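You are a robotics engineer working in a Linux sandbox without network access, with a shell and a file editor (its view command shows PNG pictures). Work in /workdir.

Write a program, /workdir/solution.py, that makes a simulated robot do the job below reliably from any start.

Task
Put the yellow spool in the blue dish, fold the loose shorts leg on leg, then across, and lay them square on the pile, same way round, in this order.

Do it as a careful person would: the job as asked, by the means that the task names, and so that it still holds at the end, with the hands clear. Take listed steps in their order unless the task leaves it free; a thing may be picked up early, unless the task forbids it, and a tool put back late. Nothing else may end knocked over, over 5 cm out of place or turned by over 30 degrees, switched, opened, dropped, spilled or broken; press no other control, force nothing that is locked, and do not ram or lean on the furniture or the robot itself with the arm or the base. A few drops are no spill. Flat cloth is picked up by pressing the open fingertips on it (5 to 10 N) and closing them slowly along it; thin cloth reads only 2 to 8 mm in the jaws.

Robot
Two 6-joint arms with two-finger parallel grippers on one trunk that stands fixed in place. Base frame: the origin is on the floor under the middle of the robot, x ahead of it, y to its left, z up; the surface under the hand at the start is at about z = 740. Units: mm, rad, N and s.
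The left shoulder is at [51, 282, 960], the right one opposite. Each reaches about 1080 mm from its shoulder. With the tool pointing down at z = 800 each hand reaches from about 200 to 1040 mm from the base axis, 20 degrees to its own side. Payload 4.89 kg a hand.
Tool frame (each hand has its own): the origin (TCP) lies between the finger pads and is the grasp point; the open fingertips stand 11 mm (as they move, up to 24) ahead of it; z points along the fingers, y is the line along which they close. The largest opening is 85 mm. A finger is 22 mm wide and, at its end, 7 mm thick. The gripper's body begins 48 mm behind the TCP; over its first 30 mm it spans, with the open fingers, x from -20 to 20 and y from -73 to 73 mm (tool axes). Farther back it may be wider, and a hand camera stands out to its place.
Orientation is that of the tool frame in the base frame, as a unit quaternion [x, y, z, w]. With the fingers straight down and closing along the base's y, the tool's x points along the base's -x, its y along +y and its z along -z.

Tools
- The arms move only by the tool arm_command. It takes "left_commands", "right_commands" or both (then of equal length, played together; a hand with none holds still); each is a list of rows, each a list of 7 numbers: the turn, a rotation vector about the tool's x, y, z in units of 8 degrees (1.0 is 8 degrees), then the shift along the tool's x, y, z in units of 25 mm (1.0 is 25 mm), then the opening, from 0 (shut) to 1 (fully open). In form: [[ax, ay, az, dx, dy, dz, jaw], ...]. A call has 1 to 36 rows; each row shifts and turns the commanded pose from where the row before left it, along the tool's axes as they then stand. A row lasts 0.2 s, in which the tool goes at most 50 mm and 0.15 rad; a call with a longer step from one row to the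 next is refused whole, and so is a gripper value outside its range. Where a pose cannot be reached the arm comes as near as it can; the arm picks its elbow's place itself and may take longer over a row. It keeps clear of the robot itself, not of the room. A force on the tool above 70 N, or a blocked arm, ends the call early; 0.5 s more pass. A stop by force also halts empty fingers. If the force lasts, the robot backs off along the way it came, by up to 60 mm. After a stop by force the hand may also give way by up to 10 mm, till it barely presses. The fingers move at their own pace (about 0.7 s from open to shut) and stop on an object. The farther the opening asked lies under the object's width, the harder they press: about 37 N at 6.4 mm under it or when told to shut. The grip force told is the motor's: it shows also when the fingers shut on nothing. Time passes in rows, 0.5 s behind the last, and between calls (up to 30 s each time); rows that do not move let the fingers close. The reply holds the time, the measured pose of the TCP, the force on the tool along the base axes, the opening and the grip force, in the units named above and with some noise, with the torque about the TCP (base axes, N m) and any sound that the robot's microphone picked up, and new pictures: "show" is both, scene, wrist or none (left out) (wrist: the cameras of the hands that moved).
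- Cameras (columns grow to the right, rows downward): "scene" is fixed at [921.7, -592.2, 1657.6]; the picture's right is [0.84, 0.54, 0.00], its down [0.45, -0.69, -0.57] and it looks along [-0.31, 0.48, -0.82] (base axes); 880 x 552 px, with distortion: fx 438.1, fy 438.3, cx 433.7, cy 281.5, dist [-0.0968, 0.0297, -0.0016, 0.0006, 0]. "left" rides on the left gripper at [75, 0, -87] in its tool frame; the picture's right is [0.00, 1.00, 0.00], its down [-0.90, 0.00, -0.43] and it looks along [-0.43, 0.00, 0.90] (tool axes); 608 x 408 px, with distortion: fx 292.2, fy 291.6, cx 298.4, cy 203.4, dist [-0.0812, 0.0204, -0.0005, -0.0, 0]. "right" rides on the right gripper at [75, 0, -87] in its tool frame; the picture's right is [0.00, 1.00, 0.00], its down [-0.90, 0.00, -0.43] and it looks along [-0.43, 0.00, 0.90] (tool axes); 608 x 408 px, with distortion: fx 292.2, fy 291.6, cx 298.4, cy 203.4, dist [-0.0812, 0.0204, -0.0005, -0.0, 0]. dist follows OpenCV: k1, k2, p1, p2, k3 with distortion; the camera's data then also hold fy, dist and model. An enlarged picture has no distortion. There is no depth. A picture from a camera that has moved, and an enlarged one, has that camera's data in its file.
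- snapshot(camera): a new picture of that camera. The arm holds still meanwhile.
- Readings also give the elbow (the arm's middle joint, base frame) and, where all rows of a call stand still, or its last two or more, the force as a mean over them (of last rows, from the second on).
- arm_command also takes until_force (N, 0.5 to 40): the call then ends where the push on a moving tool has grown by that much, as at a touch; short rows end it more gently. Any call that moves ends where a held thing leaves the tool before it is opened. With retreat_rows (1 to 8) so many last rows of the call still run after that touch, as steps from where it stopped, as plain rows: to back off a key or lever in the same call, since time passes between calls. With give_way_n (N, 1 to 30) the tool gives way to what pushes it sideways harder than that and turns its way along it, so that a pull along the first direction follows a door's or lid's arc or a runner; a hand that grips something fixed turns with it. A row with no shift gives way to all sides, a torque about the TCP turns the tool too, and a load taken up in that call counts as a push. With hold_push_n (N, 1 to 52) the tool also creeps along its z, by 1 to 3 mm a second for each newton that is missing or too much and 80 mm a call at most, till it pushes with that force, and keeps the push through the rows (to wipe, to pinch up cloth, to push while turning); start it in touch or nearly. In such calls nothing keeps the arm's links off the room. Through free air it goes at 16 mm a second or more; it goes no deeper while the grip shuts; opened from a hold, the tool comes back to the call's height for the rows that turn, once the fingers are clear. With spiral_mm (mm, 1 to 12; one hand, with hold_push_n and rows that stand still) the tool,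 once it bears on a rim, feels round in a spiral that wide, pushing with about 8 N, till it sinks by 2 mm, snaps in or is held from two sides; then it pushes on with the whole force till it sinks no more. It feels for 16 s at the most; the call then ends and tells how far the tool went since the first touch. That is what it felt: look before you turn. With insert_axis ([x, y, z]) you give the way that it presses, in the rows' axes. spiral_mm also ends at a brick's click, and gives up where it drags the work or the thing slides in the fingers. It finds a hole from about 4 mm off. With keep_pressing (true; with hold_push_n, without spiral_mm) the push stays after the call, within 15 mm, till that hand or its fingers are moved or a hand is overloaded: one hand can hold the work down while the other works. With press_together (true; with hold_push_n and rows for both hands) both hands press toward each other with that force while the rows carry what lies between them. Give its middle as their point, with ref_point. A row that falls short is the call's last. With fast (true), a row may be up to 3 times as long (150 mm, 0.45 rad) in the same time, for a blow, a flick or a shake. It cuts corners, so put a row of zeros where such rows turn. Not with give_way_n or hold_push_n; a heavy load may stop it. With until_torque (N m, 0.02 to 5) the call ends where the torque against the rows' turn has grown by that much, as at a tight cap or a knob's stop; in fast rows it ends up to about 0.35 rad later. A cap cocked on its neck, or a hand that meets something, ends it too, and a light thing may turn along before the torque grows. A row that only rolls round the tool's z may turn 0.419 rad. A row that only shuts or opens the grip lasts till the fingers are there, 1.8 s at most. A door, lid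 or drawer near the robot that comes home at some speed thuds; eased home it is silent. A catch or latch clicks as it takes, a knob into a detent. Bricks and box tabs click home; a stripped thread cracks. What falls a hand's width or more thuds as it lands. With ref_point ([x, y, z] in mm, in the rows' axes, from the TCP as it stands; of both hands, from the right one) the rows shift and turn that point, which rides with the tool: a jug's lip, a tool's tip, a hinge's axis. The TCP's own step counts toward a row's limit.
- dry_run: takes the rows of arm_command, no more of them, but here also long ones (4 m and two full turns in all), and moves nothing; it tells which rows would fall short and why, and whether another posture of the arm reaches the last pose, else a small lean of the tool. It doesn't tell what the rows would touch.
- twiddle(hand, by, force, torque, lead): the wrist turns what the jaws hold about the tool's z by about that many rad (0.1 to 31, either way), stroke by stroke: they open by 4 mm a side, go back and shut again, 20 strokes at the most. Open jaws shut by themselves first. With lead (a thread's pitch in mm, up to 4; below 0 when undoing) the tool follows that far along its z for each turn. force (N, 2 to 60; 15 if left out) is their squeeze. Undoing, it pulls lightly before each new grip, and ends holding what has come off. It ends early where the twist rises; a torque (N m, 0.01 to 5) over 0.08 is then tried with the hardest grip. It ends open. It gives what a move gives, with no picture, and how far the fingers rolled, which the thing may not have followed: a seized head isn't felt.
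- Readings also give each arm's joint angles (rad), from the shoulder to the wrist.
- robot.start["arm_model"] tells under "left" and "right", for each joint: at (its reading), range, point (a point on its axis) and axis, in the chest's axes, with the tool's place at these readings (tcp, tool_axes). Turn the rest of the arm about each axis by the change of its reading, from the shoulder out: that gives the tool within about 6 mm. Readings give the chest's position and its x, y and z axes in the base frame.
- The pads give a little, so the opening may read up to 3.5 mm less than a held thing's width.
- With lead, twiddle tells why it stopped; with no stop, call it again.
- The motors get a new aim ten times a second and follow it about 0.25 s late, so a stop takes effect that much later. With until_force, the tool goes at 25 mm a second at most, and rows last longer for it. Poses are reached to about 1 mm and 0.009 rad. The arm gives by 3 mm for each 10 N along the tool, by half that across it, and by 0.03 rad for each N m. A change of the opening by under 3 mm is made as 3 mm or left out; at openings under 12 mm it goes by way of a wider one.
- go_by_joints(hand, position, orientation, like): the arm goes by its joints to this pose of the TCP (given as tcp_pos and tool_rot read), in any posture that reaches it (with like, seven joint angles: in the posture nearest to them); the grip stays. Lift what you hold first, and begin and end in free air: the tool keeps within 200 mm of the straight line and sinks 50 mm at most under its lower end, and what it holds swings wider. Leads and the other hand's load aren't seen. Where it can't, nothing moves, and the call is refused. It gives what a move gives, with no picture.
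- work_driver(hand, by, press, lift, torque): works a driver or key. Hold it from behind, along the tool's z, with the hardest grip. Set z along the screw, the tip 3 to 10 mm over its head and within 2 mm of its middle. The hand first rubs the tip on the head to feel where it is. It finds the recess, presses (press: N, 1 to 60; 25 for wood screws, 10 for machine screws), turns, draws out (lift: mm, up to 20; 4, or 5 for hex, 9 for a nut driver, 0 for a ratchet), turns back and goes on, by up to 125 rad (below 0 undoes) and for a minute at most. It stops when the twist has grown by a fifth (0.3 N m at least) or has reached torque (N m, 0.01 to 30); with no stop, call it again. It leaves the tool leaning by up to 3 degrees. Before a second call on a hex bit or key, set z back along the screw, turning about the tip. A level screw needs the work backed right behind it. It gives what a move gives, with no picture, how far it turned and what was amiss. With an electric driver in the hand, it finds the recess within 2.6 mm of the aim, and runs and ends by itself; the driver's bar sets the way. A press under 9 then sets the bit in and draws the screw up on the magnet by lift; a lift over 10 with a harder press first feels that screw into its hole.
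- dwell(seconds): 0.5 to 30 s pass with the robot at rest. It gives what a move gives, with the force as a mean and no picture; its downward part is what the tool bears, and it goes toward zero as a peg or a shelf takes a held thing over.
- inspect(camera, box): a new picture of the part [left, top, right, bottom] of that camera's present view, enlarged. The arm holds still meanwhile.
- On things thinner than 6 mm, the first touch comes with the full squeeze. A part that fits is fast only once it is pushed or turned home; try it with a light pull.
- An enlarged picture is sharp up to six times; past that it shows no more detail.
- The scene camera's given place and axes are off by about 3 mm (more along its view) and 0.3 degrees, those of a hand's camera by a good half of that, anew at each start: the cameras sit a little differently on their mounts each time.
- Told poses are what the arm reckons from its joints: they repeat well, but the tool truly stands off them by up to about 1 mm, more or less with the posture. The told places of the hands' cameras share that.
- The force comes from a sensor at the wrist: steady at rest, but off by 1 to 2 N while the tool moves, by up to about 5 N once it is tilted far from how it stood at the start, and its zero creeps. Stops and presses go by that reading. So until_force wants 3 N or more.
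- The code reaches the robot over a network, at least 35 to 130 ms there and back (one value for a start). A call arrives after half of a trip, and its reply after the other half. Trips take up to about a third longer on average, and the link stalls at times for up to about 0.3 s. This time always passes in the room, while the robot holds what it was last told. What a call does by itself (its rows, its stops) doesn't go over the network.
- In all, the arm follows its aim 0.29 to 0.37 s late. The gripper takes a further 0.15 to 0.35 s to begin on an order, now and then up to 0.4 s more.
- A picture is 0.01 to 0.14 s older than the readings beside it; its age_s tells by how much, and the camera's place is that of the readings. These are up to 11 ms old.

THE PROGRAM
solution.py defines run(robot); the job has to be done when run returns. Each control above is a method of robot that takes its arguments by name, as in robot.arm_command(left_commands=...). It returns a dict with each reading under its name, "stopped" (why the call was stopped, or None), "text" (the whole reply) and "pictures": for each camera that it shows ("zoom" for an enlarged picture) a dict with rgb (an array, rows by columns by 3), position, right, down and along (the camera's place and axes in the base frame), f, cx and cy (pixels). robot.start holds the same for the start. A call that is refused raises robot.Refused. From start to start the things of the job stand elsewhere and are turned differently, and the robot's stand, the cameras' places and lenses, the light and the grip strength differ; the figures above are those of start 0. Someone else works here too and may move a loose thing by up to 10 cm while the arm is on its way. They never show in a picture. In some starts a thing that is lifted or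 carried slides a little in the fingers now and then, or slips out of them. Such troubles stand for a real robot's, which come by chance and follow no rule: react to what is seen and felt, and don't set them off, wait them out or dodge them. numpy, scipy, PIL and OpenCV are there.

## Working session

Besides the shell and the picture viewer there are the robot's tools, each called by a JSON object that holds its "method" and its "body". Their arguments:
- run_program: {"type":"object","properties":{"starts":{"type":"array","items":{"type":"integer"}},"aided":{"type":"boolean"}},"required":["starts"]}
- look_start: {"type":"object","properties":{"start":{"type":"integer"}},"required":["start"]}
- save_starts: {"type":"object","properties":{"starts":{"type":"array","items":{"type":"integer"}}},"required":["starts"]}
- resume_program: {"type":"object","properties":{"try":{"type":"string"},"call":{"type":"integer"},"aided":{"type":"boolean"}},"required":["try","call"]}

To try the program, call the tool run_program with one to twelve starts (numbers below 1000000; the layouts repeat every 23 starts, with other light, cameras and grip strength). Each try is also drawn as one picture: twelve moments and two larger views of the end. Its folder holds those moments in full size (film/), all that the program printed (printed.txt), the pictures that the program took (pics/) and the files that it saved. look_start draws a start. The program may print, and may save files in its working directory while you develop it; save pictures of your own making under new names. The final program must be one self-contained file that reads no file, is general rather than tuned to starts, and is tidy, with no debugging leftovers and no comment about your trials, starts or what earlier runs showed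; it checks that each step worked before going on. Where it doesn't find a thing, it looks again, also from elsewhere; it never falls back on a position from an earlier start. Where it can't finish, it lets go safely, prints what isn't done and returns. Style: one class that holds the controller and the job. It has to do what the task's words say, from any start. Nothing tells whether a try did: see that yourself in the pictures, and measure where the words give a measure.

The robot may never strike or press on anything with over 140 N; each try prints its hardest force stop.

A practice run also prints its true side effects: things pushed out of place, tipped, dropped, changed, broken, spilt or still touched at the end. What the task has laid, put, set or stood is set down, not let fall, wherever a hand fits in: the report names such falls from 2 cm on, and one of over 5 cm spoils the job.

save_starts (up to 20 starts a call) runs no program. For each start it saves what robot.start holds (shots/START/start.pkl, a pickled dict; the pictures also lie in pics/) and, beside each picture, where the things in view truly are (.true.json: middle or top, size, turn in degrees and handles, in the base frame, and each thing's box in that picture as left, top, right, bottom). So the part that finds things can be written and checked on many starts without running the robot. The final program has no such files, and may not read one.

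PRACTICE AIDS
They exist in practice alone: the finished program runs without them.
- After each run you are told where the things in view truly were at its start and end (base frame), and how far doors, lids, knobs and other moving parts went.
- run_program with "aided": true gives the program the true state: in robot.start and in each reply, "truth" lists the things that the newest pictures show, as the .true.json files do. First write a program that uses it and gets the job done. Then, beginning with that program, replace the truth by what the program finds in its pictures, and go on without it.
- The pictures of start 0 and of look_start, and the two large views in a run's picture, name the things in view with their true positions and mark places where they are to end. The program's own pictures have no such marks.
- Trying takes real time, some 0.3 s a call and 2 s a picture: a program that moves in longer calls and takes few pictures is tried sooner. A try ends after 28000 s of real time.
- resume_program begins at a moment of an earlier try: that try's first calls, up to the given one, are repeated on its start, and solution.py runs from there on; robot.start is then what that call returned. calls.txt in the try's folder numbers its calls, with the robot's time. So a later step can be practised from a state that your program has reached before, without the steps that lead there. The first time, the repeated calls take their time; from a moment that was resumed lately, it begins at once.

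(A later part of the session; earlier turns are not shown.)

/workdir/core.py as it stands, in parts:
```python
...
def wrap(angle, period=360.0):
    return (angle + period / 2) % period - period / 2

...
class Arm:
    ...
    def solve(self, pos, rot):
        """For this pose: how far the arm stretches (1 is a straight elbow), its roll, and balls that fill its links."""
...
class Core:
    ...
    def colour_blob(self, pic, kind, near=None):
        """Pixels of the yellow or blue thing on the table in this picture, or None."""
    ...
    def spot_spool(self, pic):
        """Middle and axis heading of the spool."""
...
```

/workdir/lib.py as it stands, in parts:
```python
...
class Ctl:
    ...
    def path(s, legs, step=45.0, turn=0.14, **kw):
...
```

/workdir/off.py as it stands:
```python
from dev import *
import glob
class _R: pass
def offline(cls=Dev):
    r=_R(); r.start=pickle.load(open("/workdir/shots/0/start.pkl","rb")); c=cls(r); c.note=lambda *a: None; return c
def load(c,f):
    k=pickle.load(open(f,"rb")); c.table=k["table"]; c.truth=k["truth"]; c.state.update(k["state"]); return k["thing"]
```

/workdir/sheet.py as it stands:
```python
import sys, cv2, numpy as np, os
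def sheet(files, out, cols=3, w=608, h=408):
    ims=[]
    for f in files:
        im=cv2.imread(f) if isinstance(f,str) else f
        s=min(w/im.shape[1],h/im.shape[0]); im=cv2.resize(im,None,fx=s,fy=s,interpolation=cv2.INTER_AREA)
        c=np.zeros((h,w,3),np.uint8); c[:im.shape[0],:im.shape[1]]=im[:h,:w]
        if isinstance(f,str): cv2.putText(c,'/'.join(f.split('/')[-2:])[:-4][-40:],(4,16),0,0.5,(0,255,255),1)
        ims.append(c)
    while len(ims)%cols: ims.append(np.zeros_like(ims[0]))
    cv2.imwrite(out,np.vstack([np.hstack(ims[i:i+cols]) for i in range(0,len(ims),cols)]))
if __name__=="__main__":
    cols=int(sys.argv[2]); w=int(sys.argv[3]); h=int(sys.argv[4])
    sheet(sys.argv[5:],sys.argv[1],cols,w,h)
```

```bash
cd /workdir; cat runs/006_start1/solution.py; cat runs/005_start0/solution.py; cat > v/cal.py <<'EOF'
import sys; sys.path.insert(0,"/workdir")
from off import *
import re
c=offline()
res=pickle.load(open("/workdir/runs/008_start7/res.pkl","rb"))
from collections import Counter
print(Counter(re.sub(r"[\d.]+","#",t)[:200] for _,t in res).most_common(20))
EOF
python3 v/cal.py
```

```text
import sys
sys.path.insert(0, "/workdir")
from dev import *
class Exp(Dev):
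    def a(self):
        self.move({"left": self.view_pose("left", np.array([520, 330.]), 700), "right": self.view_pose("right", np.array([520, -480.]), 700)})
        pics = [self.picture(h) for h in HANDS]
        v = self.chart(pics); self.note(self.find_table(v)); self.show("start", v, self.cloth_mask(v)); self.keep("start", pics)
        sp = next(s for s in (self.spot_spool(p) for p in pics[::-1]) if s)
        d = next(s for s in (self.spot_dish(p) for p in pics[::-1]) if s)
        self.note("spool", sp, "dish", d)
        b = min(self.blobs(self.cloth_mask(v), 30000), key=lambda b: GRID[b][:, 1].mean()); mid = GRID[b].mean(0)
        self.move({"right": self.view_pose("right", mid, 480)})
        self.keep("pile", [self.picture("right")])
        self.move({"right": self.view_pose("right", sp[0], 280)})
        pic = self.picture("right"); self.keep("spool", [pic]); sp = self.spot_spool(pic); self.note("spool", sp)
        R = self.grip_pose("right", at(sp[0], 765), sp[1] + 90)
        self.move({"right": (at(sp[0], 840), R, 0.85)}, {"right": (at(sp[0], 766),), "step": 25}, {"rows": 1}, {"right": (None, None, 0.0)})
        self.move({"right": (at(sp[0], 766+42),), "step": 20})
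        R = self.grip_pose("right", at(d[0], 770), d[1], prefer=heading(-R[:, 0]))
        self.move({"right": (at(d[0] + 70*unit(R[:2, 0]), 766+42), R), "step": 35})
        pic = self.picture("right"); self.keep("dish", [pic]); d2 = self.spot_dish(pic); self.note("dish", d2)
        self.move({"right": (at(d[0], 766+42),)}, {"right": (at(d[0], 771),), "step": 15}, {"rows": 2})
        self.move({"right": (None, None, 0.58)}, {"right": (at(d[0], 860),), "step": 25}, {"right": (*self.view_pose("right", d[0], 300), 1.0)})
        pic = self.picture("right"); self.keep("placed", [pic]); self.note("dish", self.spot_dish(pic), "spool", self.spot_spool(pic))
def run(robot):
    Exp(robot).a()
import sys
sys.path.insert(0, "/workdir")
from dev import *
class Exp(Dev):
    def look(self, name, hands=HANDS):
        pics = [self.picture(h) for h in hands]
        v = self.chart(pics)
        if self.table is None: self.note(self.find_table(v))
        m = self.cloth_mask(v); self.show(name, v, m); self.keep(name, pics)
        return v, m
    def high(self, h, p, closing=None):
        out = heading(p[:2] - self.arms[h].base[:2])
        for lean in range(0, 95, 5):
            R = tool(out, lean, out)
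            if self.arms[h].stretch(p, R) < 0.975: break
        return p, R
    def a(self):
        self.move({"left": self.view_pose("left", np.array([650, 250.]), 680), "right": self.view_pose("right", np.array([650, -450.]), 680)})
        self.look("start")
        t = self.true_cloth(); c = np.array(t["own_corners"])[:, :2]; mid = np.array(t["centre"][:2])
        p = c[2] + 15*unit(mid - c[2])
        self.move({"left": (np.array([500, 550., 1150]), tool(0)), "right": (at(p, 950), self.grip_pose("right", at(p, 760), heading(mid-c[2])+90))})
        self.pinch({"right": (p, self.rot("right"))})
        self.picture("right")
        self.move({"right": (at(p, 800),), "step": 20}, {"right": (np.array([620, -60., 850]), tool(0)), "left": self.view_pose("left", np.array([650, 300.]), 500)})
        self.look("dragged", ["left"])
        t = self.true_cloth(); c = np.array(t["own_corners"])[:, :2]; mid = np.array(t["centre"][:2])
        p = c[3] + 15*unit(mid - c[3])
        self.move({"left": (at(p, 950), self.grip_pose("left", at(p, 760), heading(mid-c[3])+90))})
        self.pinch({"left": (p, self.rot("left"))})
        self.picture("left")
        self.move({"left": (at(p, 800),), "step": 20}, {"left": (np.array([430, 290., 1350]), tool(0)), "right": (np.array([430, -90., 1350]), tool(0))})
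        self.picture("scene"); self.picture("left"); self.picture("right")
        self.move({"left": (np.array([430, 305., 1350]),), "right": (np.array([430, -105., 1350]),), "rows": 3})
        self.picture("scene"); self.note(self.true_cloth())
        self.move({"left": (np.array([380, 305., 1260]),), "right": (np.array([380, -105., 1260]),)},
                  {"left": (np.array([800, 305., 900]), tool(0, 25, 0)), "right": (np.array([800, -105., 900]), tool(0, 25, 0)), "step": 35},
                  {"left": (np.array([900, 305., 775]), tool(0, 35, 0)), "right": (np.array([900, -105., 775]), tool(0, 35, 0)), "step": 30})
        self.picture("scene")
        self.move({"left": (None, None, 0.5), "right": (None, None, 0.5), "rows": 3}, {"left": (np.array([900, 305., 860]),), "right": (np.array([900, -105., 860]),)},
                  {"left": (*self.view_pose("left", np.array([700, 300.]), 650), 1.0), "right": (*self.view_pose("right", np.array([600, -100.]), 680), 1.0)})
        self.look("laid")
    def tail(self, m, h):
        hold = self.pos(h)[:2]
        bl = self.blobs(m, 8000); b = min(bl, key=lambda b: np.linalg.norm(GRID[b]-hold, axis=1).min())
        pts = GRID[b]; d = np.linalg.norm(pts-hold, axis=1); tip = pts[d > d.max()-4].mean(0)
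        near = pts[np.linalg.norm(pts-tip, axis=1) < 60]; inward = unit(near.mean(0)-tip)
        self.note("tail", tip, d.max(), inward)
        return tip, inward
    def b(self):
        self.move({"left": self.view_pose("left", np.array([600, 250.]), 680), "right": self.view_pose("right", np.array([600, -450.]), 680)})
        v, m = self.look("start")
        b = max(self.blobs(m, 10000), key=lambda b: GRID[b][:, 1].mean()); mid = GRID[b].mean(0)
        xc = min(self.table[0, 0] + 300, 600); yl = self.table[1, 1] - 130; yr = yl - 780
        self.move({"left": (at(mid, 900), tool(0))}, {"left": (at(mid, 815),), "step": 25}, {"left": (None, None, 0.0), "rows": 4}, {"rows": 2})
        self.move({"left": (at(mid, 1150),)}, {"left": self.high("left", np.array([xc, yl-560, 1250])), "right": (np.array([500, -500., 1250]), tool(0))},
                  {"left": (np.array([xc, yl, 790]), tool(0)), "right": self.view_pose("right", np.array([xc, yl-450]), 550)})
        v, m = self.look("first", ["right"])
        tip, inward = self.tail(m, "left"); p = tip + 20*inward
        self.move({"right": (at(p, 850), self.grip_pose("right", at(p, 760), heading(inward)+90))})
        self.pinch({"right": (p, self.rot("right"))}); self.picture("right")
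        self.move({"left": (None, None, 1.0), "right": (at(p, 800),), "rows": 3}, {"left": (np.array([xc, yl, 900]),)}, {"left": (np.array([450, yl+150, 1100]),), "right": (at(p, 1000),)},
                  {"right": self.high("right", np.array([xc-50, yl-180, 1500]))})
        self.picture("scene"); self.note(self.true_cloth())
        self.move({"right": (np.array([xc, yr+60, 790]), tool(0)), "step": 40}, {"left": self.view_pose("left", np.array([xc, yl-200]), 600)})
        v, m = self.look("second", ["left"])
        tip, inward = self.tail(m, "right"); p = tip + 20*inward
        self.move({"left": (at(p, 850), self.grip_pose("left", at(p, 760), heading(inward)+90))})
        self.pinch({"left": (p, self.rot("left"))}); self.picture("left")
        L = dist(p, self.pos("right")[:2]); yc = (yl+yr)/2 + 30; x0 = self.table[0, 0]
        self.move({"left": (at(p, 800),), "step": 20}, {"left": self.high("left", np.array([x0+120, yc+L/2, 1250])), "right": self.high("right", np.array([x0+120, yc-L/2, 1250]))})
        self.picture("scene"); self.note(self.true_cloth())
        pl, pr = np.array([x0+520, yc+L/2, 785]), np.array([x0+520, yc-L/2, 785])
        self.move({"left": (pl, self.grip_pose("left", pl, 90)), "right": (pr, self.grip_pose("right", pr, 90)), "step": 35})
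        self.move({"left": (None, None, 0.6), "right": (None, None, 0.6), "rows": 3}, {"left": (pl+100*UP,), "right": (pr+100*UP,)},
                  {"left": (*self.view_pose("left", np.array([x0+400, yc+200]), 650), 1.0), "right": (*self.view_pose("right", np.array([x0+300, yc-200]), 680), 1.0)})
        self.look("laid")
def run(robot):
    print(time.ctime())
    e = Exp(robot)
    e.a() if abs(robot.start["left_tcp_pos"][0]-605.1) < 0.5 else e.b()
    print(time.ctime())
[('every row is in reach', 124), ('left hand would fall short: row # (row #: the arm would meet the other arm; short by # mm and # rad; another posture of the arm reaches the last pose)\nright hand would fall short: row # (row #: the ar', 12), ('right hand would fall short: row # (row #: the arm would meet the other arm; short by # mm and # rad; another posture of the arm reaches the last pose)', 6), ('left hand would fall short: row # (row #: the arm would meet the other arm; short by # mm and # rad; another posture of the arm reaches the last pose)', 5), ('left hand would fall short: row #, # (row #: the arm would meet the other arm; short by # mm and # rad; another posture of the arm reaches the last pose)\nright hand would fall short: row # (row #: the', 4), ('left hand would fall short: row #, # (row #: the arm would meet the other arm; short by # mm and # rad; another posture of the arm reaches the last pose)\nright hand would fall short: row #, # (row #: ', 3), ('left hand would fall short: row # (row #: the arm would meet the other arm; short by # mm and # rad; another posture of the arm reaches the last pose)\nright hand would fall short: row #, #, #, #, # (r', 1), ('left hand would fall short: row # (row #: the arm would meet the other arm; short by # mm and # rad; another posture of the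 arm reaches the last pose)\nright hand would fall short: row #, #, # (row #: ', 1), ('left hand would fall short: row #, #, #, #, # (row #: the arm would meet the other arm; short by # mm and # rad; another posture of the arm reaches the last pose)\nright hand would fall short: row #, #', 1), ('left hand would fall short: row # (row #: the arm would meet the other arm; short by # mm and # rad; no clear posture reaches the last pose from here; it does with the tool turned by [#, #, -#] rad ab', 1), ('left hand would fall short: row #, #, #, # (row #: the arm would meet the other arm; short by # mm and # rad; another posture of the arm reaches the last pose)\nright hand would fall short: row #, #, #', 1), ('right hand would fall short: row # (row #: the arm would meet the other arm; short by # mm and # rad; no clear posture reaches the last pose from here; it does with the tool turned by [#, #, #] rad ab', 1), ('left hand would fall short: row #, #, #, # (row #: the arm would meet the other arm; short by # mm and # rad; another posture of the arm reaches the last pose)', 1), ('right hand would fall short: row #, #, #, # (row #: the arm would meet the other arm; short by # mm and # rad; no clear posture reaches the last pose from here)', 1), ('left hand would fall short: row #, #, # (row #: the arm would meet the other arm; short by # mm and # rad; another posture of the arm reaches the last pose)\nright hand would fall short: row #, #, # (r', 1), ('left hand would fall short: row #, #, #, #, #, #, #, #, #, #, #, #, #, #, #, #, #, #, #, #, #, #, #, # (row #: joint # at its end (# is at the shoulder); short by # mm and # rad; another posture of th', 1)]
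```

```bash
cd /workdir; cat > v/cal.py <<'EOF'
import sys; sys.path.insert(0,"/workdir")
from off import *
import re
c=offline()
res=pickle.load(open("/workdir/runs/008_start7/res.pkl","rb"))
names=["sh-up","elbowx","fore","w1","w2","hand","body","fing","cam"]
ok=[];bad=[]
for tr,t in res:
    m=re.findall(r"would fall short: row (\d+)",t)
    def cl(i):
        a=c.arms["left"].solve(*tr["left"][i])[2]; b=c.arms["right"].solve(*tr["right"][i])[2]
        D=np.linalg.norm(a[:,None]-b,axis=2)-LINK_RADII[:,None]-LINK_RADII
        k=np.unravel_index(D.argmin(),D.shape); return round(D.min()),names[k[0]//7],names[k[1]//7]
    if m:
        r=min(map(int,m)); 
        bad.append((cl(r-1), cl(max(r-2,0)), r, "other arm" in t))
    else: ok.append(min(cl(i) for i in range(24)))
for b in sorted(bad): print(b)
print(sorted(ok)[:60])
EOF
python3 v/cal.py; grep -n "other arm" runs/007_start0/log.txt | head -3 | cut -c1-600
```

```text
((-75, 'w2', 'hand'), (10, 'hand', 'hand'), 15, True)
((-67, 'w2', 'w2'), (-8, 'hand', 'body'), 18, True)
((-55, 'hand', 'hand'), (1, 'body', 'cam'), 19, True)
((-50, 'body', 'w2'), (7, 'body', 'w2'), 16, True)
((-49, 'w2', 'w2'), (12, 'w2', 'hand'), 18, True)
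((-48, 'hand', 'fing'), (9, 'hand', 'fing'), 21, True)
((-45, 'cam', 'w1'), (2, 'cam', 'w2'), 20, True)
((-44, 'w2', 'hand'), (23, 'w2', 'hand'), 18, True)
((-40, 'hand', 'cam'), (-34, 'body', 'body'), 20, True)
((-38, 'w2', 'w2'), (-24, 'body', 'body'), 22, True)
((-37, 'hand', 'w2'), (17, 'body', 'cam'), 16, True)
((-33, 'w2', 'w2'), (13, 'body', 'body'), 18, True)
((-30, 'cam', 'w2'), (26, 'cam', 'w1'), 19, True)
((-30, 'w2', 'w2'), (13, 'cam', 'hand'), 21, True)
((-29, 'fing', 'elbowx'), (3, 'fing', 'sh-up'), 21, True)
((-28, 'hand', 'body'), (19, 'hand', 'body'), 22, True)
((-26, 'w2', 'hand'), (32, 'w2', 'hand'), 21, True)
((-23, 'w2', 'cam'), (3, 'w2', 'cam'), 19, True)
((-22, 'hand', 'body'), (39, 'hand', 'body'), 17, True)
((-18, 'body', 'w2'), (-16, 'cam', 'w2'), 24, True)
((-18, 'w2', 'w2'), (18, 'cam', 'body'), 19, True)
((-17, 'hand', 'body'), (5, 'hand', 'body'), 18, True)
((-14, 'body', 'w1'), (28, 'body', 'w2'), 24, True)
((-14, 'w2', 'hand'), (26, 'body', 'body'), 18, True)
((-13, 'fore', 'body'), (13, 'fore', 'body'), 24, True)
((-13, 'w2', 'body'), (48, 'w2', 'body'), 24, True)
((-12, 'fore', 'w2'), (18, 'fore', 'w2'), 24, True)
((-11, 'fore', 'body'), (11, 'w2', 'fing'), 24, True)
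((-1, 'w2', 'w2'), (-10, 'hand', 'body'), 24, True)
((0, 'hand', 'body'), (41, 'w2', 'body'), 17, True)
((0, 'sh-up', 'hand'), (37, 'sh-up', 'w2'), 24, True)
((1, 'w2', 'hand'), (28, 'w2', 'body'), 24, True)
((6, 'sh-up', 'hand'), (35, 'sh-up', 'hand'), 24, True)
((7, 'hand', 'sh-up'), (53, 'w2', 'sh-up'), 24, True)
((7, 'sh-up', 'fing'), (45, 'sh-up', 'fing'), 24, True)
((7, 'w2', 'body'), (23, 'w2', 'body'), 24, True)
((17, 'sh-up', 'hand'), (46, 'sh-up', 'hand'), 23, True)
((19, 'sh-up', 'w2'), (50, 'sh-up', 'hand'), 23, True)
((25, 'body', 'elbowx'), (52, 'body', 'elbowx'), 24, True)
((516, 'sh-up', 'sh-up'), (516, 'sh-up', 'sh-up'), 1, False)
[(-72, 'fore', 'w2'), (-70, 'w2', 'hand'), (-46, 'cam', 'hand'), (-17, 'body', 'body'), (-17, 'hand', 'sh-up'), (-17, 'hand', 'w2'), (-16, 'hand', 'fing'), (-14, 'hand', 'w2'), (-10, 'body', 'body'), (-10, 'hand', 'w2'), (-7, 'hand', 'sh-up'), (-6, 'hand', 'sh-up'), (-4, 'body', 'cam'), (-4, 'cam', 'body'), (-3, 'hand', 'w2'), (-1, 'w2', 'hand'), (4, 'cam', 'hand'), (4, 'sh-up', 'hand'), (4, 'w2', 'w2'), (5, 'hand', 'w2'), (6, 'fing', 'w2'), (7, 'cam', 'body'), (9, 'w2', 'body'), (11, 'hand', 'fing'), (12, 'w2', 'hand'), (13, 'hand', 'hand'), (17, 'cam', 'hand'), (17, 'w2', 'w2'), (20, 'w2', 'hand'), (22, 'body', 'body'), (22, 'body', 'w2'), (22, 'fore', 'cam'), (22, 'sh-up', 'cam'), (22, 'w2', 'cam'), (24, 'body', 'w2'), (25, 'fing', 'w2'), (25, 'w2', 'w1'), (28, 'body', 'body'), (28, 'hand', 'sh-up'), (29, 'hand', 'body'), (29, 'hand', 'w2'), (31, 'body', 'body'), (32, 'elbowx', 'body'), (33, 'hand', 'cam'), (33, 'w2', 'fore'), (34, 'sh-up', 'hand'), (36, 'sh-up', 'hand'), (36, 'w2', 'body'), (37, 'body', 'fore'), (37, 'cam', 'fore'), (37, 'w2', 'cam'), (41, 'hand', 'sh-up'), (41, 'w2', 'hand'), (41, 'w2', 'hand'), (42, 'w2',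 'w2'), (43, 'sh-up', 'fing'), (43, 'sh-up', 'hand'), (44, 'cam', 'elbowx'), (48, 'hand', 'sh-up'), (48, 'w2', 'w2')]
8:[  532   55.6] cmd 9 {} {'left': ([919, 272, 849], 83.1, 'gap', 46.0, 'F', [-0.9, 0.2, 0.2]), 'right': ([491, 259, 857], 92.0, 'gap', 46.3, 'F', [-0.3, 0.1, 0.0])}  ['right hand out of reach, approached as far as the arm can: row 6 (row 6: the arm would meet the other arm; short by 12.0 mm and 0.0 rad)']
```

```bash
cd /workdir; ls runs/005_start*/m_* runs/007*/m_* runs/004*/m_* 2>/dev/null; python3 sheet.py v/s.jpg 2 800 420 runs/005_start0/m_*laid.png runs/005_start1/m_*laid.png runs/005_start4/m_*laid.png runs/005_start6/m_*laid.png runs/007_start0/m_*laid.png start0/pics/000_scene.png
```

```text
runs/005_start0/m_01_start.png
runs/005_start0/m_03_dragged.png
runs/005_start0/m_05_laid.png
runs/005_start1/m_01_start.png
runs/005_start1/m_03_first.png
runs/005_start1/m_05_second.png
runs/005_start1/m_07_laid.png
runs/005_start4/m_01_start.png
runs/005_start4/m_03_first.png
runs/005_start4/m_05_second.png
runs/005_start4/m_07_laid.png
runs/005_start6/m_01_start.png
runs/005_start6/m_03_first.png
runs/005_start6/m_05_second.png
runs/005_start6/m_07_laid.png
runs/007_start0/m_01_start.png
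runs/007_start0/m_03_laid.png
```

View /workdir/v/s.jpg

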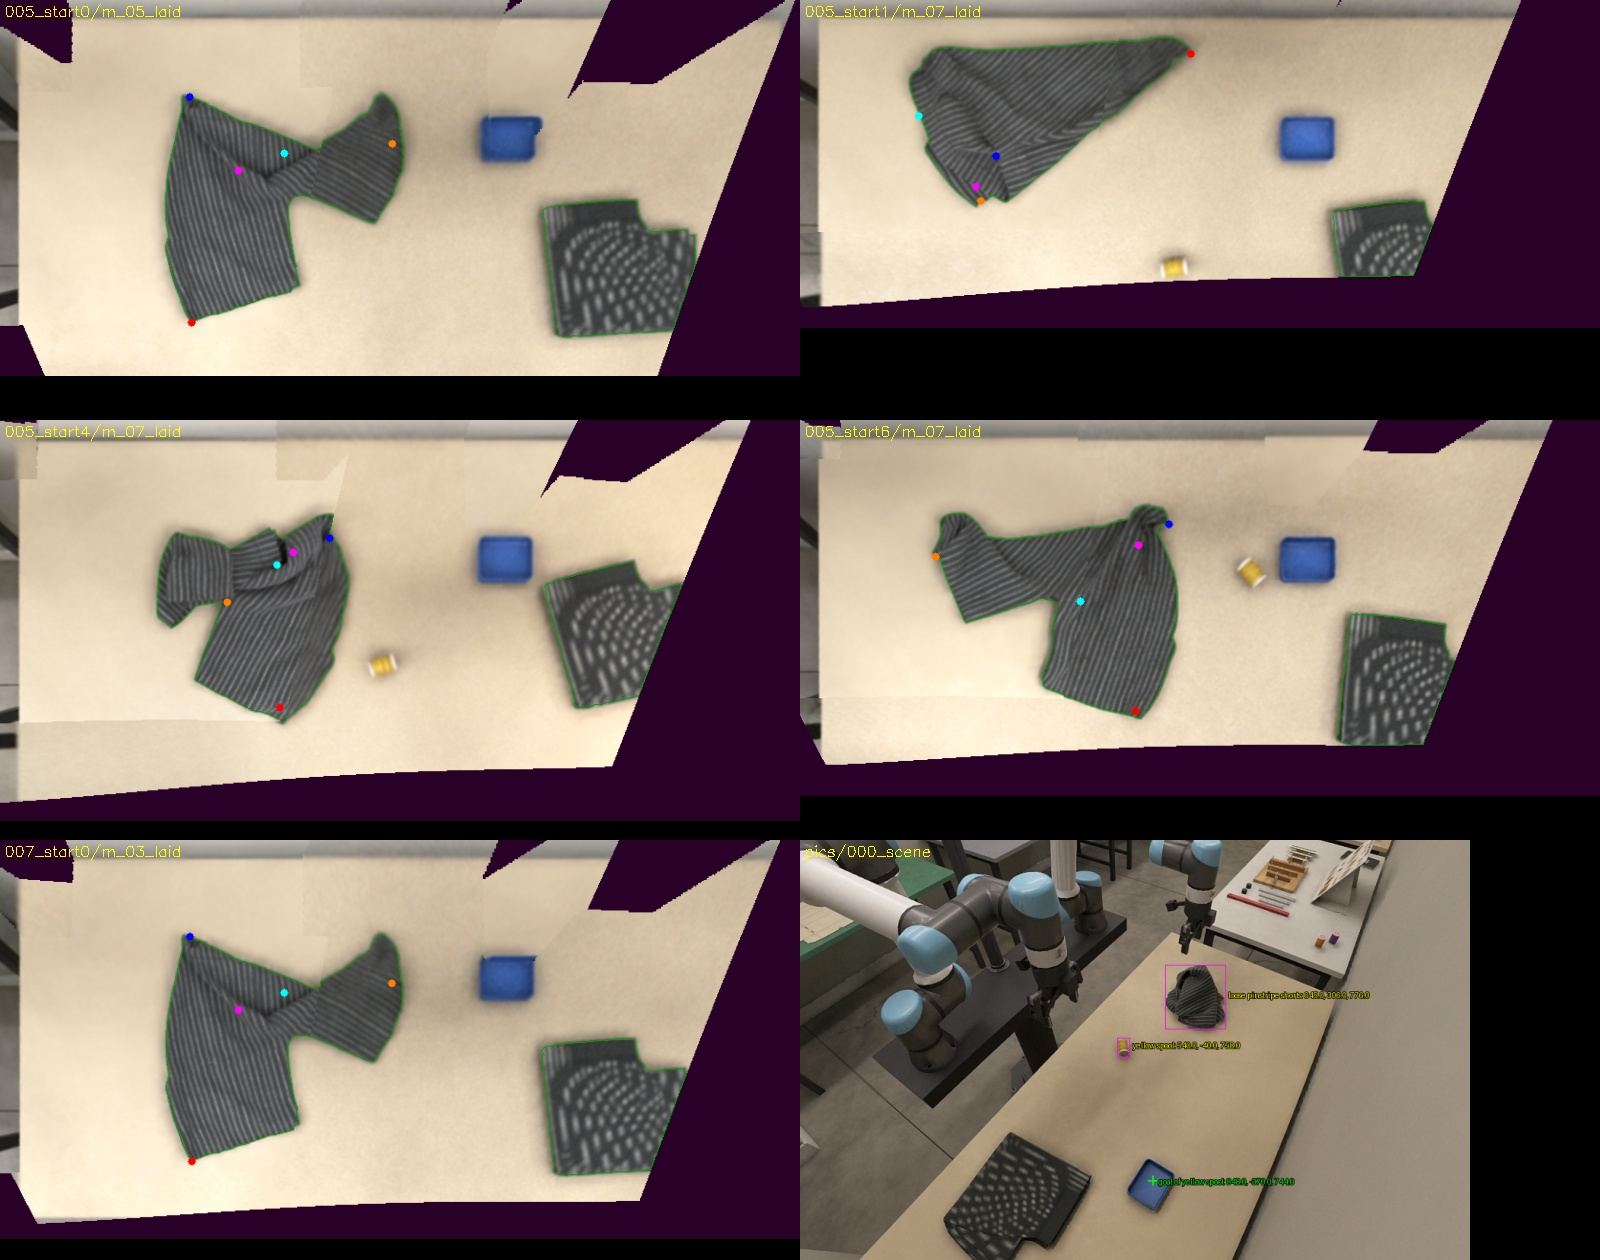

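```bash
cd /workdir; python3 sheet.py v/s.jpg 3 640 330 runs/005_start1/m_0[135]*.png runs/005_start4/m_0[135]*.png runs/005_start6/m_0[135]*.png; grep -h "tail\|truth" runs/005_start[146]/log.txt | cut -c1-260; cat runs/005_start4/log.txt | cut -c1-220 | head -60
```

```text
grep: runs/005_start[146]/log.txt: No such file or directory
cat: runs/005_start4/log.txt: No such file or directory
```

View /workdir/v/s.jpg

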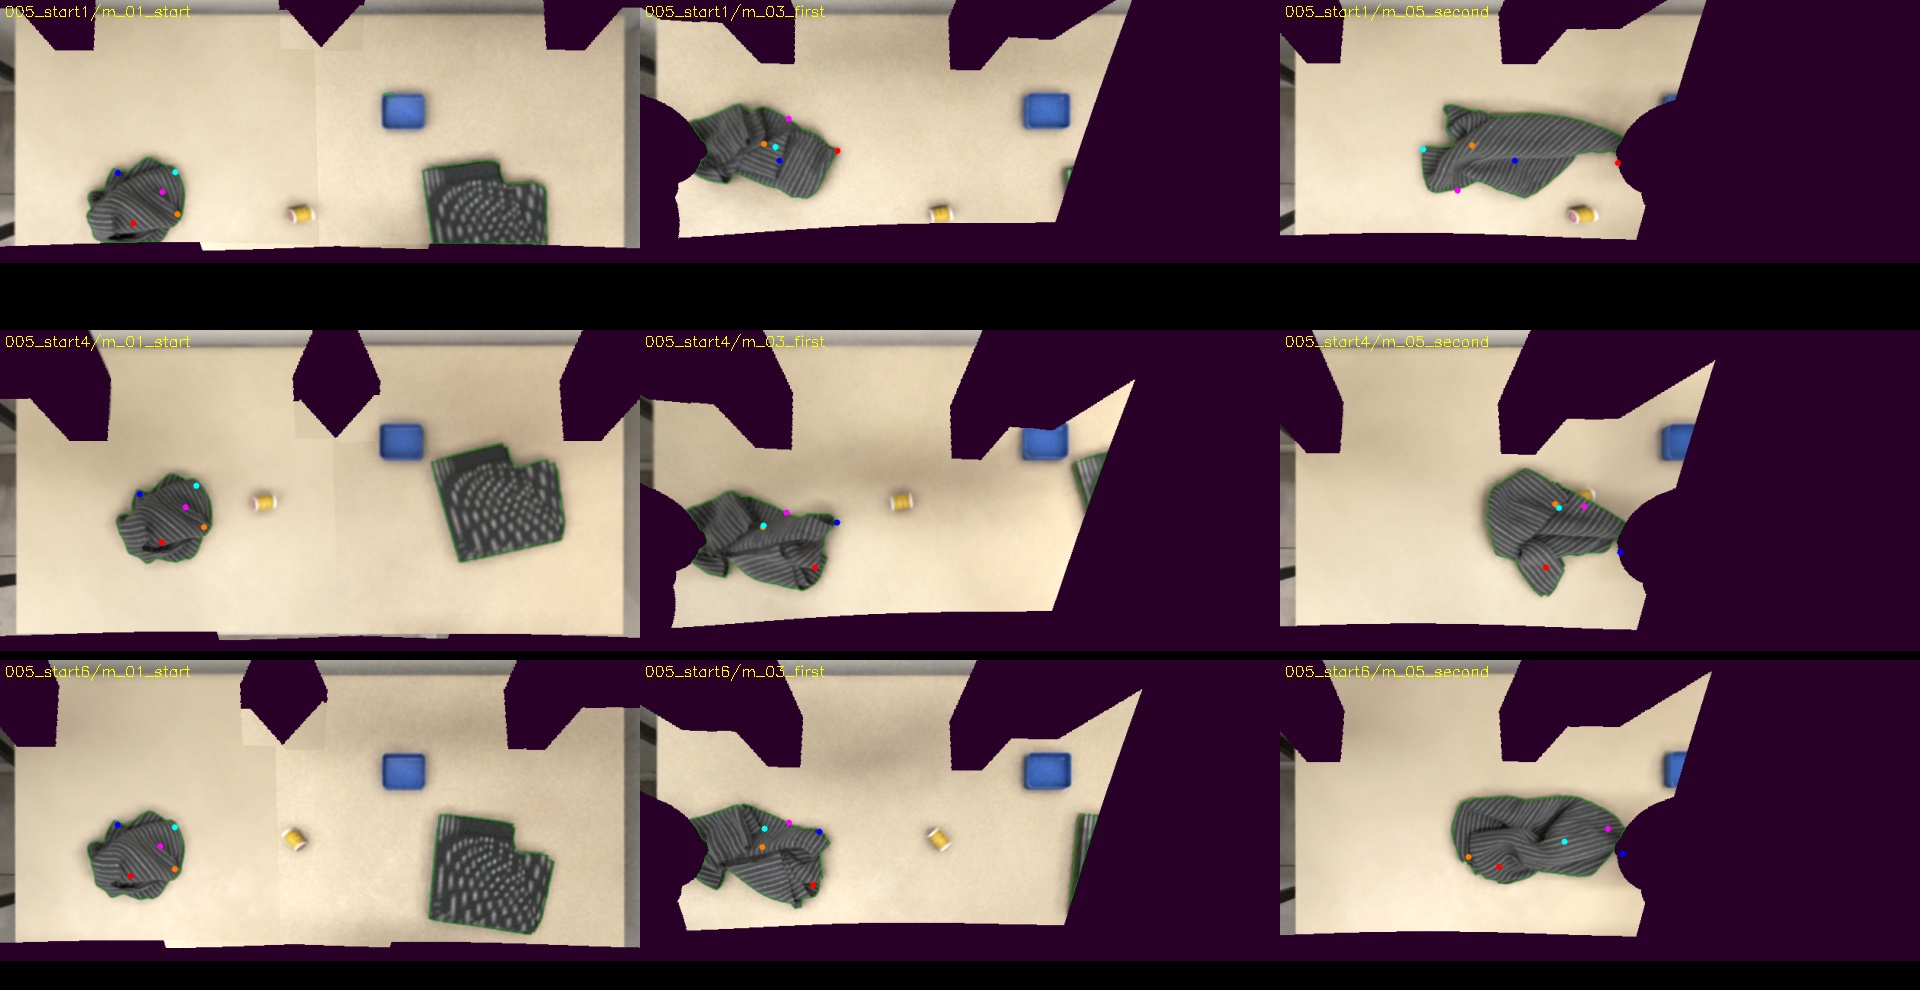

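```bash
cd /workdir; ls shots/0 shots/0/pics; cat > v/lay.py <<'EOF'
import json,glob,pickle,numpy as np
for s in range(23):
    f=glob.glob(f"/workdir/shots/{s}/**/*scene*.true.json",recursive=True)[0]
    t=json.load(open(f))
    if s==0: print(json.dumps(t)[:1800])
    t=t if isinstance(t,list) else t.get("things",t)
    print(s,[(x["name"][:12],[round(v) for v in (x.get("centre") or x.get("middle") or x.get("top"))[:2]],x.get("yaw_deg",x.get("turn"))) for x in t])
m=pickle.load(open("/workdir/shots/0/start.pkl","rb"))["arm_model"]["left"]
print(m["range"],m["at"])
EOF
python3 v/lay.py; for d in runs/006*; do echo $d $(sed -n 1,6p $d/log.txt | tr -d '\n' | grep -o '\[\[ *[0-9. ]*-[0-9.]*\] *\[[0-9. ]*\]\]'); done
```

```text
shots/0:
pics
start.pkl

shots/0/pics:
000_left.json
000_left.png
000_left.true.json
000_right.json
000_right.png
000_right.true.json
000_scene.json
000_scene.png
000_scene.true.json
{"time_s": 0.0, "things": [{"name": "yellow spool", "centre": [540.0, -40.0, 758.0], "size": [35.0, 35.0, 52.0], "yaw": -140.0, "tilt": 90, "foot_top_z": [740.0, 775.0], "box": [417, 260, 433, 285]}, {"name": "fold dish", "top": [848.0, -370.0, 744.0], "size": [104.0, 84.0], "yaw": -90.0}, {"name": "loose pinstripe shorts", "centre": [645.0, 306.0, 776.0], "corners": [[755.0, 215.0, 743.0], [651.0, 426.0, 741.0], [538.0, 340.0, 793.0], [633.0, 176.0, 741.0]], "top_z": 866.0, "own_corners": [[594.0, 303.0, 741.0], [634.0, 191.0, 741.0], [743.0, 212.0, 744.0], [721.0, 361.0, 742.0]], "lies_open": 0.17, "neck": [686.0, 239.0, 741.0], "box": [480, 164, 559, 248]}]}
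0 [('yellow spool', [540, -40], None), ('fold dish', [848, -370], None), ('loose pinstr', [645, 306], None)]
1 [('yellow spool', [432, -47], None), ('fold dish', [698, -320], None), ('loose pinstr', [459, 385], None), ('blue dish', [698, -320], None)]
2 [('yellow spool', [468, -125], None), ('fold dish', [535, -300], None), ('loose pinstr', [568, 206], None), ('blue dish', [535, -300], None)]
3 [('yellow spool', [400, -153], None), ('fold dish', [698, -320], None), ('loose pinstr', [403, 299], None), ('blue dish', [698, -320], None)]
4 [('yellow spool', [692, 98], None), ('fold dish', [848, -270], None), ('loose pinstr', [643, 362], None), ('blue dish', [848, -270], None)]
5 [('yellow spool', [560, -167], None), ('fold dish', [798, -420], None), ('loose pinstr', [536, 252], None), ('blue dish', [798, -420], None), ('folded pinst', [569, -553], None), ('folded pinst', [554, -564], None)]
6 [('yellow spool', [623, -141], None), ('fold dish', [798, -420], None), ('loose pinstr', [577, 289], None)]
7 [('yellow spool', [759, -353], None), ('fold dish', [898, -620], None), ('loose pinstr', [673, -33], None), ('folded pinst', [604, -709], None), ('folded pinst', [585, -723], None)]
8 [('yellow spool', [357, -123], None), ('fold dish', [588, -161], None), ('loose pinstr', [555, 299], None), ('blue dish', [588, -161], None)]
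9 [('yellow spool', [693, -167], None), ('fold dish', [898, -320], None), ('loose pinstr', [687, 334], None), ('folded pinst', [617, -489], None)]
10 [('yellow spool', [592, -184], None), ('fold dish', [748, -570], None), ('loose pinstr', [543, 2], None), ('blue dish', [748, -570], None), ('folded pinst', [491, -746], None), ('folded pinst', [477, -755], None)]
11 [('yellow spool', [357, -120], None), ('fold dish', [748, -370], None), ('loose pinstr', [553, 280], None), ('blue dish', [748, -370], None), ('folded pinst', [620, -649], None), ('folded pinst', [609, -644], None)]
12 [('yellow spool', [471, -182], None), ('fold dish', [698, -370], None), ('loose pinstr', [497, 289], None), ('blue dish', [698, -370], None)]
13 [('yellow spool', [663, -93], None), ('fold dish', [848, -370], None), ('loose pinstr', [631, 281], None), ('folded pinst', [589, -466], None), ('folded pinst', [574, -476], None)]
14 [('yellow spool', [507, -127], None), ('fold dish', [848, -370], None), ('loose pinstr', [613, 288], None), ('blue dish', [848, -370], None), ('folded pinst', [643, -618], None), ('folded pinst', [623, -623], None)]
15 [('yellow spool', [413, -130], None), ('fold dish', [698, -420], None), ('loose pinstr', [493, 248], None), ('blue dish', [698, -420], None), ('folded pinst', [450, -631], None)]
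16 [('yellow spool', [477, -140], None), ('fold dish', [848, -270], None), ('loose pinstr', [571, 371], None), ('folded pinst', [585, -384], None), ('folded pinst', [565, -390], None)]
17 [('yellow spool', [706, -243], None), ('fold dish', [731, -117], None), ('loose pinstr', [653, 250], None), ('blue dish', [731, -117], None)]
18 [('yellow spool', [406, -301], None), ('fold dish', [698, -470], None), ('loose pinstr', [504, 193], None), ('folded pinst', [446, -561], None), ('folded pinst', [431, -569], None), ('blue dish', [698, -470], None)]
19 [('yellow spool', [536, -200], None), ('fold dish', [798, -370], None), ('loose pinstr', [598, 287], None), ('blue dish', [798, -370], None)]
20 [('yellow spool', [567, -28], None), ('fold dish', [848, -270], None), ('loose pinstr', [572, 383], None), ('folded pinst', [602, -415], None), ('folded pinst', [589, -412], None)]
21 [('yellow spool', [514, -260], None), ('fold dish', [698, -370], None), ('loose pinstr', [495, 318], None), ('blue dish', [698, -370], None), ('folded pinst', [469, -495], None), ('folded pinst', [453, -506], None)]
22 [('yellow spool', [634, -106], None), ('fold dish', [848, -420], None), ('loose pinstr', [691, 202], None), ('blue dish', [848, -420], None)]
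[[-2.96706, 2.96706], [-1.65806, 1.95477], [0.0, 0.0], [0.03491, 2.86234], [-1.15192, 4.76475], [-2.96706, 2.96706], [-3.05433, 3.05433]] [0.06318, 0.18745, 0.0, 1.67447, 1.86227, 1.57062, 0.06301]
runs/006_start1 [[ 256. -900.] [ 954. 700.]]
runs/006_start10 [[ 252. -1154.] [ 1004. 446.]]
runs/006_start12 [[ 256. -948.] [ 952. 648.]]
runs/006_start17 [[ 446. -950.] [1202. 646.]]
runs/006_start19 [[ 296. -948.] [1054. 648.]]
runs/006_start2 [[ 256. -998.] [1006. 600.]]
runs/006_start21 [[ 252. -952.] [ 954. 650.]]
runs/006_start22 [[ 346. -998.] [1106. 600.]]
runs/006_start3 [[ 254. -900.] [ 948. 694.]]
runs/006_start6 [[ 296. -1002.] [ 1052. 598.]]
runs/006_start7 [[ 392. -1198.] [ 1152. 404.]]
runs/006_start8 [[ 296. -946.] [1054. 652.]]
```

```bash
cd /workdir; cat > v/sp.py <<'EOF'
import sys; sys.path.insert(0,"/workdir")
from off import *
c=offline(); ims=[]
for d in sorted(glob.glob("/workdir/runs/006*")):
    for n in ("k_04_spool","k_06_placed"):
        pic=load(c,f"{d}/{n}.pkl")[0]
        t=[t for t in (c.truth or []) if t["name"].startswith("yellow")]
        s=c.spot_spool(pic)
        m=c.colour_blob(pic,"yellow"); y,x=np.argwhere(m).mean(0).astype(int)
        ims.append(cv2.resize(pic["rgb"][max(y-60,0):y+60,max(x-60,0):x+60,::-1],(160,160)))
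        print(d[-8:],n[5:],np.round(s[0]),round(s[1]), (t[0]["centre"],round(wrap(s[1]-t[0]["yaw"],180))) if t else None)
cv2.imwrite("/workdir/v/s.jpg",np.vstack([np.hstack(ims[0::2]),np.hstack(ims[1::2])]))
EOF
python3 v/sp.py
```

```text
6_start1 spool [433. -48.] 99 ([432.0, -47.0, 758.0], 0)
6_start1 placed [ 706. -318.] 175 ([705.0, -318.0, 762.0], 90)
_start10 spool [ 591. -186.] 158 ([592.0, -184.0, 758.0], -88)
_start10 placed [ 748. -577.] -180 ([748.0, -575.0, 762.0], -90)
_start12 spool [ 472. -184.] 72 ([471.0, -182.0, 758.0], 89)
_start12 placed [ 702. -376.] 179 ([701.0, -375.0, 762.0], 89)
_start17 spool [ 706. -244.] 84 ([706.0, -243.0, 758.0], 90)
_start17 placed [ 728. -120.] 82 ([728.0, -119.0, 762.0], -90)
_start19 spool [ 537. -201.] -151 ([536.0, -200.0, 758.0], -85)
_start19 placed [ 796. -373.] -179 ([796.0, -372.0, 762.0], -89)
6_start2 spool [ 468. -124.] 120 ([468.0, -125.0, 758.0], -85)
6_start2 placed [ 535. -297.] 94 ([536.0, -298.0, 762.0], -89)
_start21 spool [ 515. -261.] 98 ([514.0, -260.0, 758.0], -68)
_start21 placed [ 702. -365.] 177 ([701.0, -364.0, 762.0], -90)
_start22 spool [ 633. -106.] -175 ([634.0, -106.0, 758.0], 84)
_start22 placed [ 850. -423.] -180 ([849.0, -422.0, 762.0], -90)
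6_start3 spool [ 397. -155.] 74 ([400.0, -153.0, 758.0], -90)
6_start3 placed [ 694. -319.] -180 ([696.0, -317.0, 762.0], -90)
6_start6 spool [ 621. -143.] -139 ([623.0, -141.0, 758.0], 89)
6_start6 placed [ 797. -426.] -180 ([798.0, -424.0, 762.0], -90)
6_start7 spool [ 756. -351.] 154 ([759.0, -353.0, 758.0], -85)
6_start7 placed [ 897. -618.] -178 ([897.0, -619.0, 762.0], -88)
6_start8 spool [ 358. -120.] -162 ([357.0, -123.0, 758.0], 90)
6_start8 placed [ 582. -159.] 92 ([582.0, -161.0, 762.0], -88)
```

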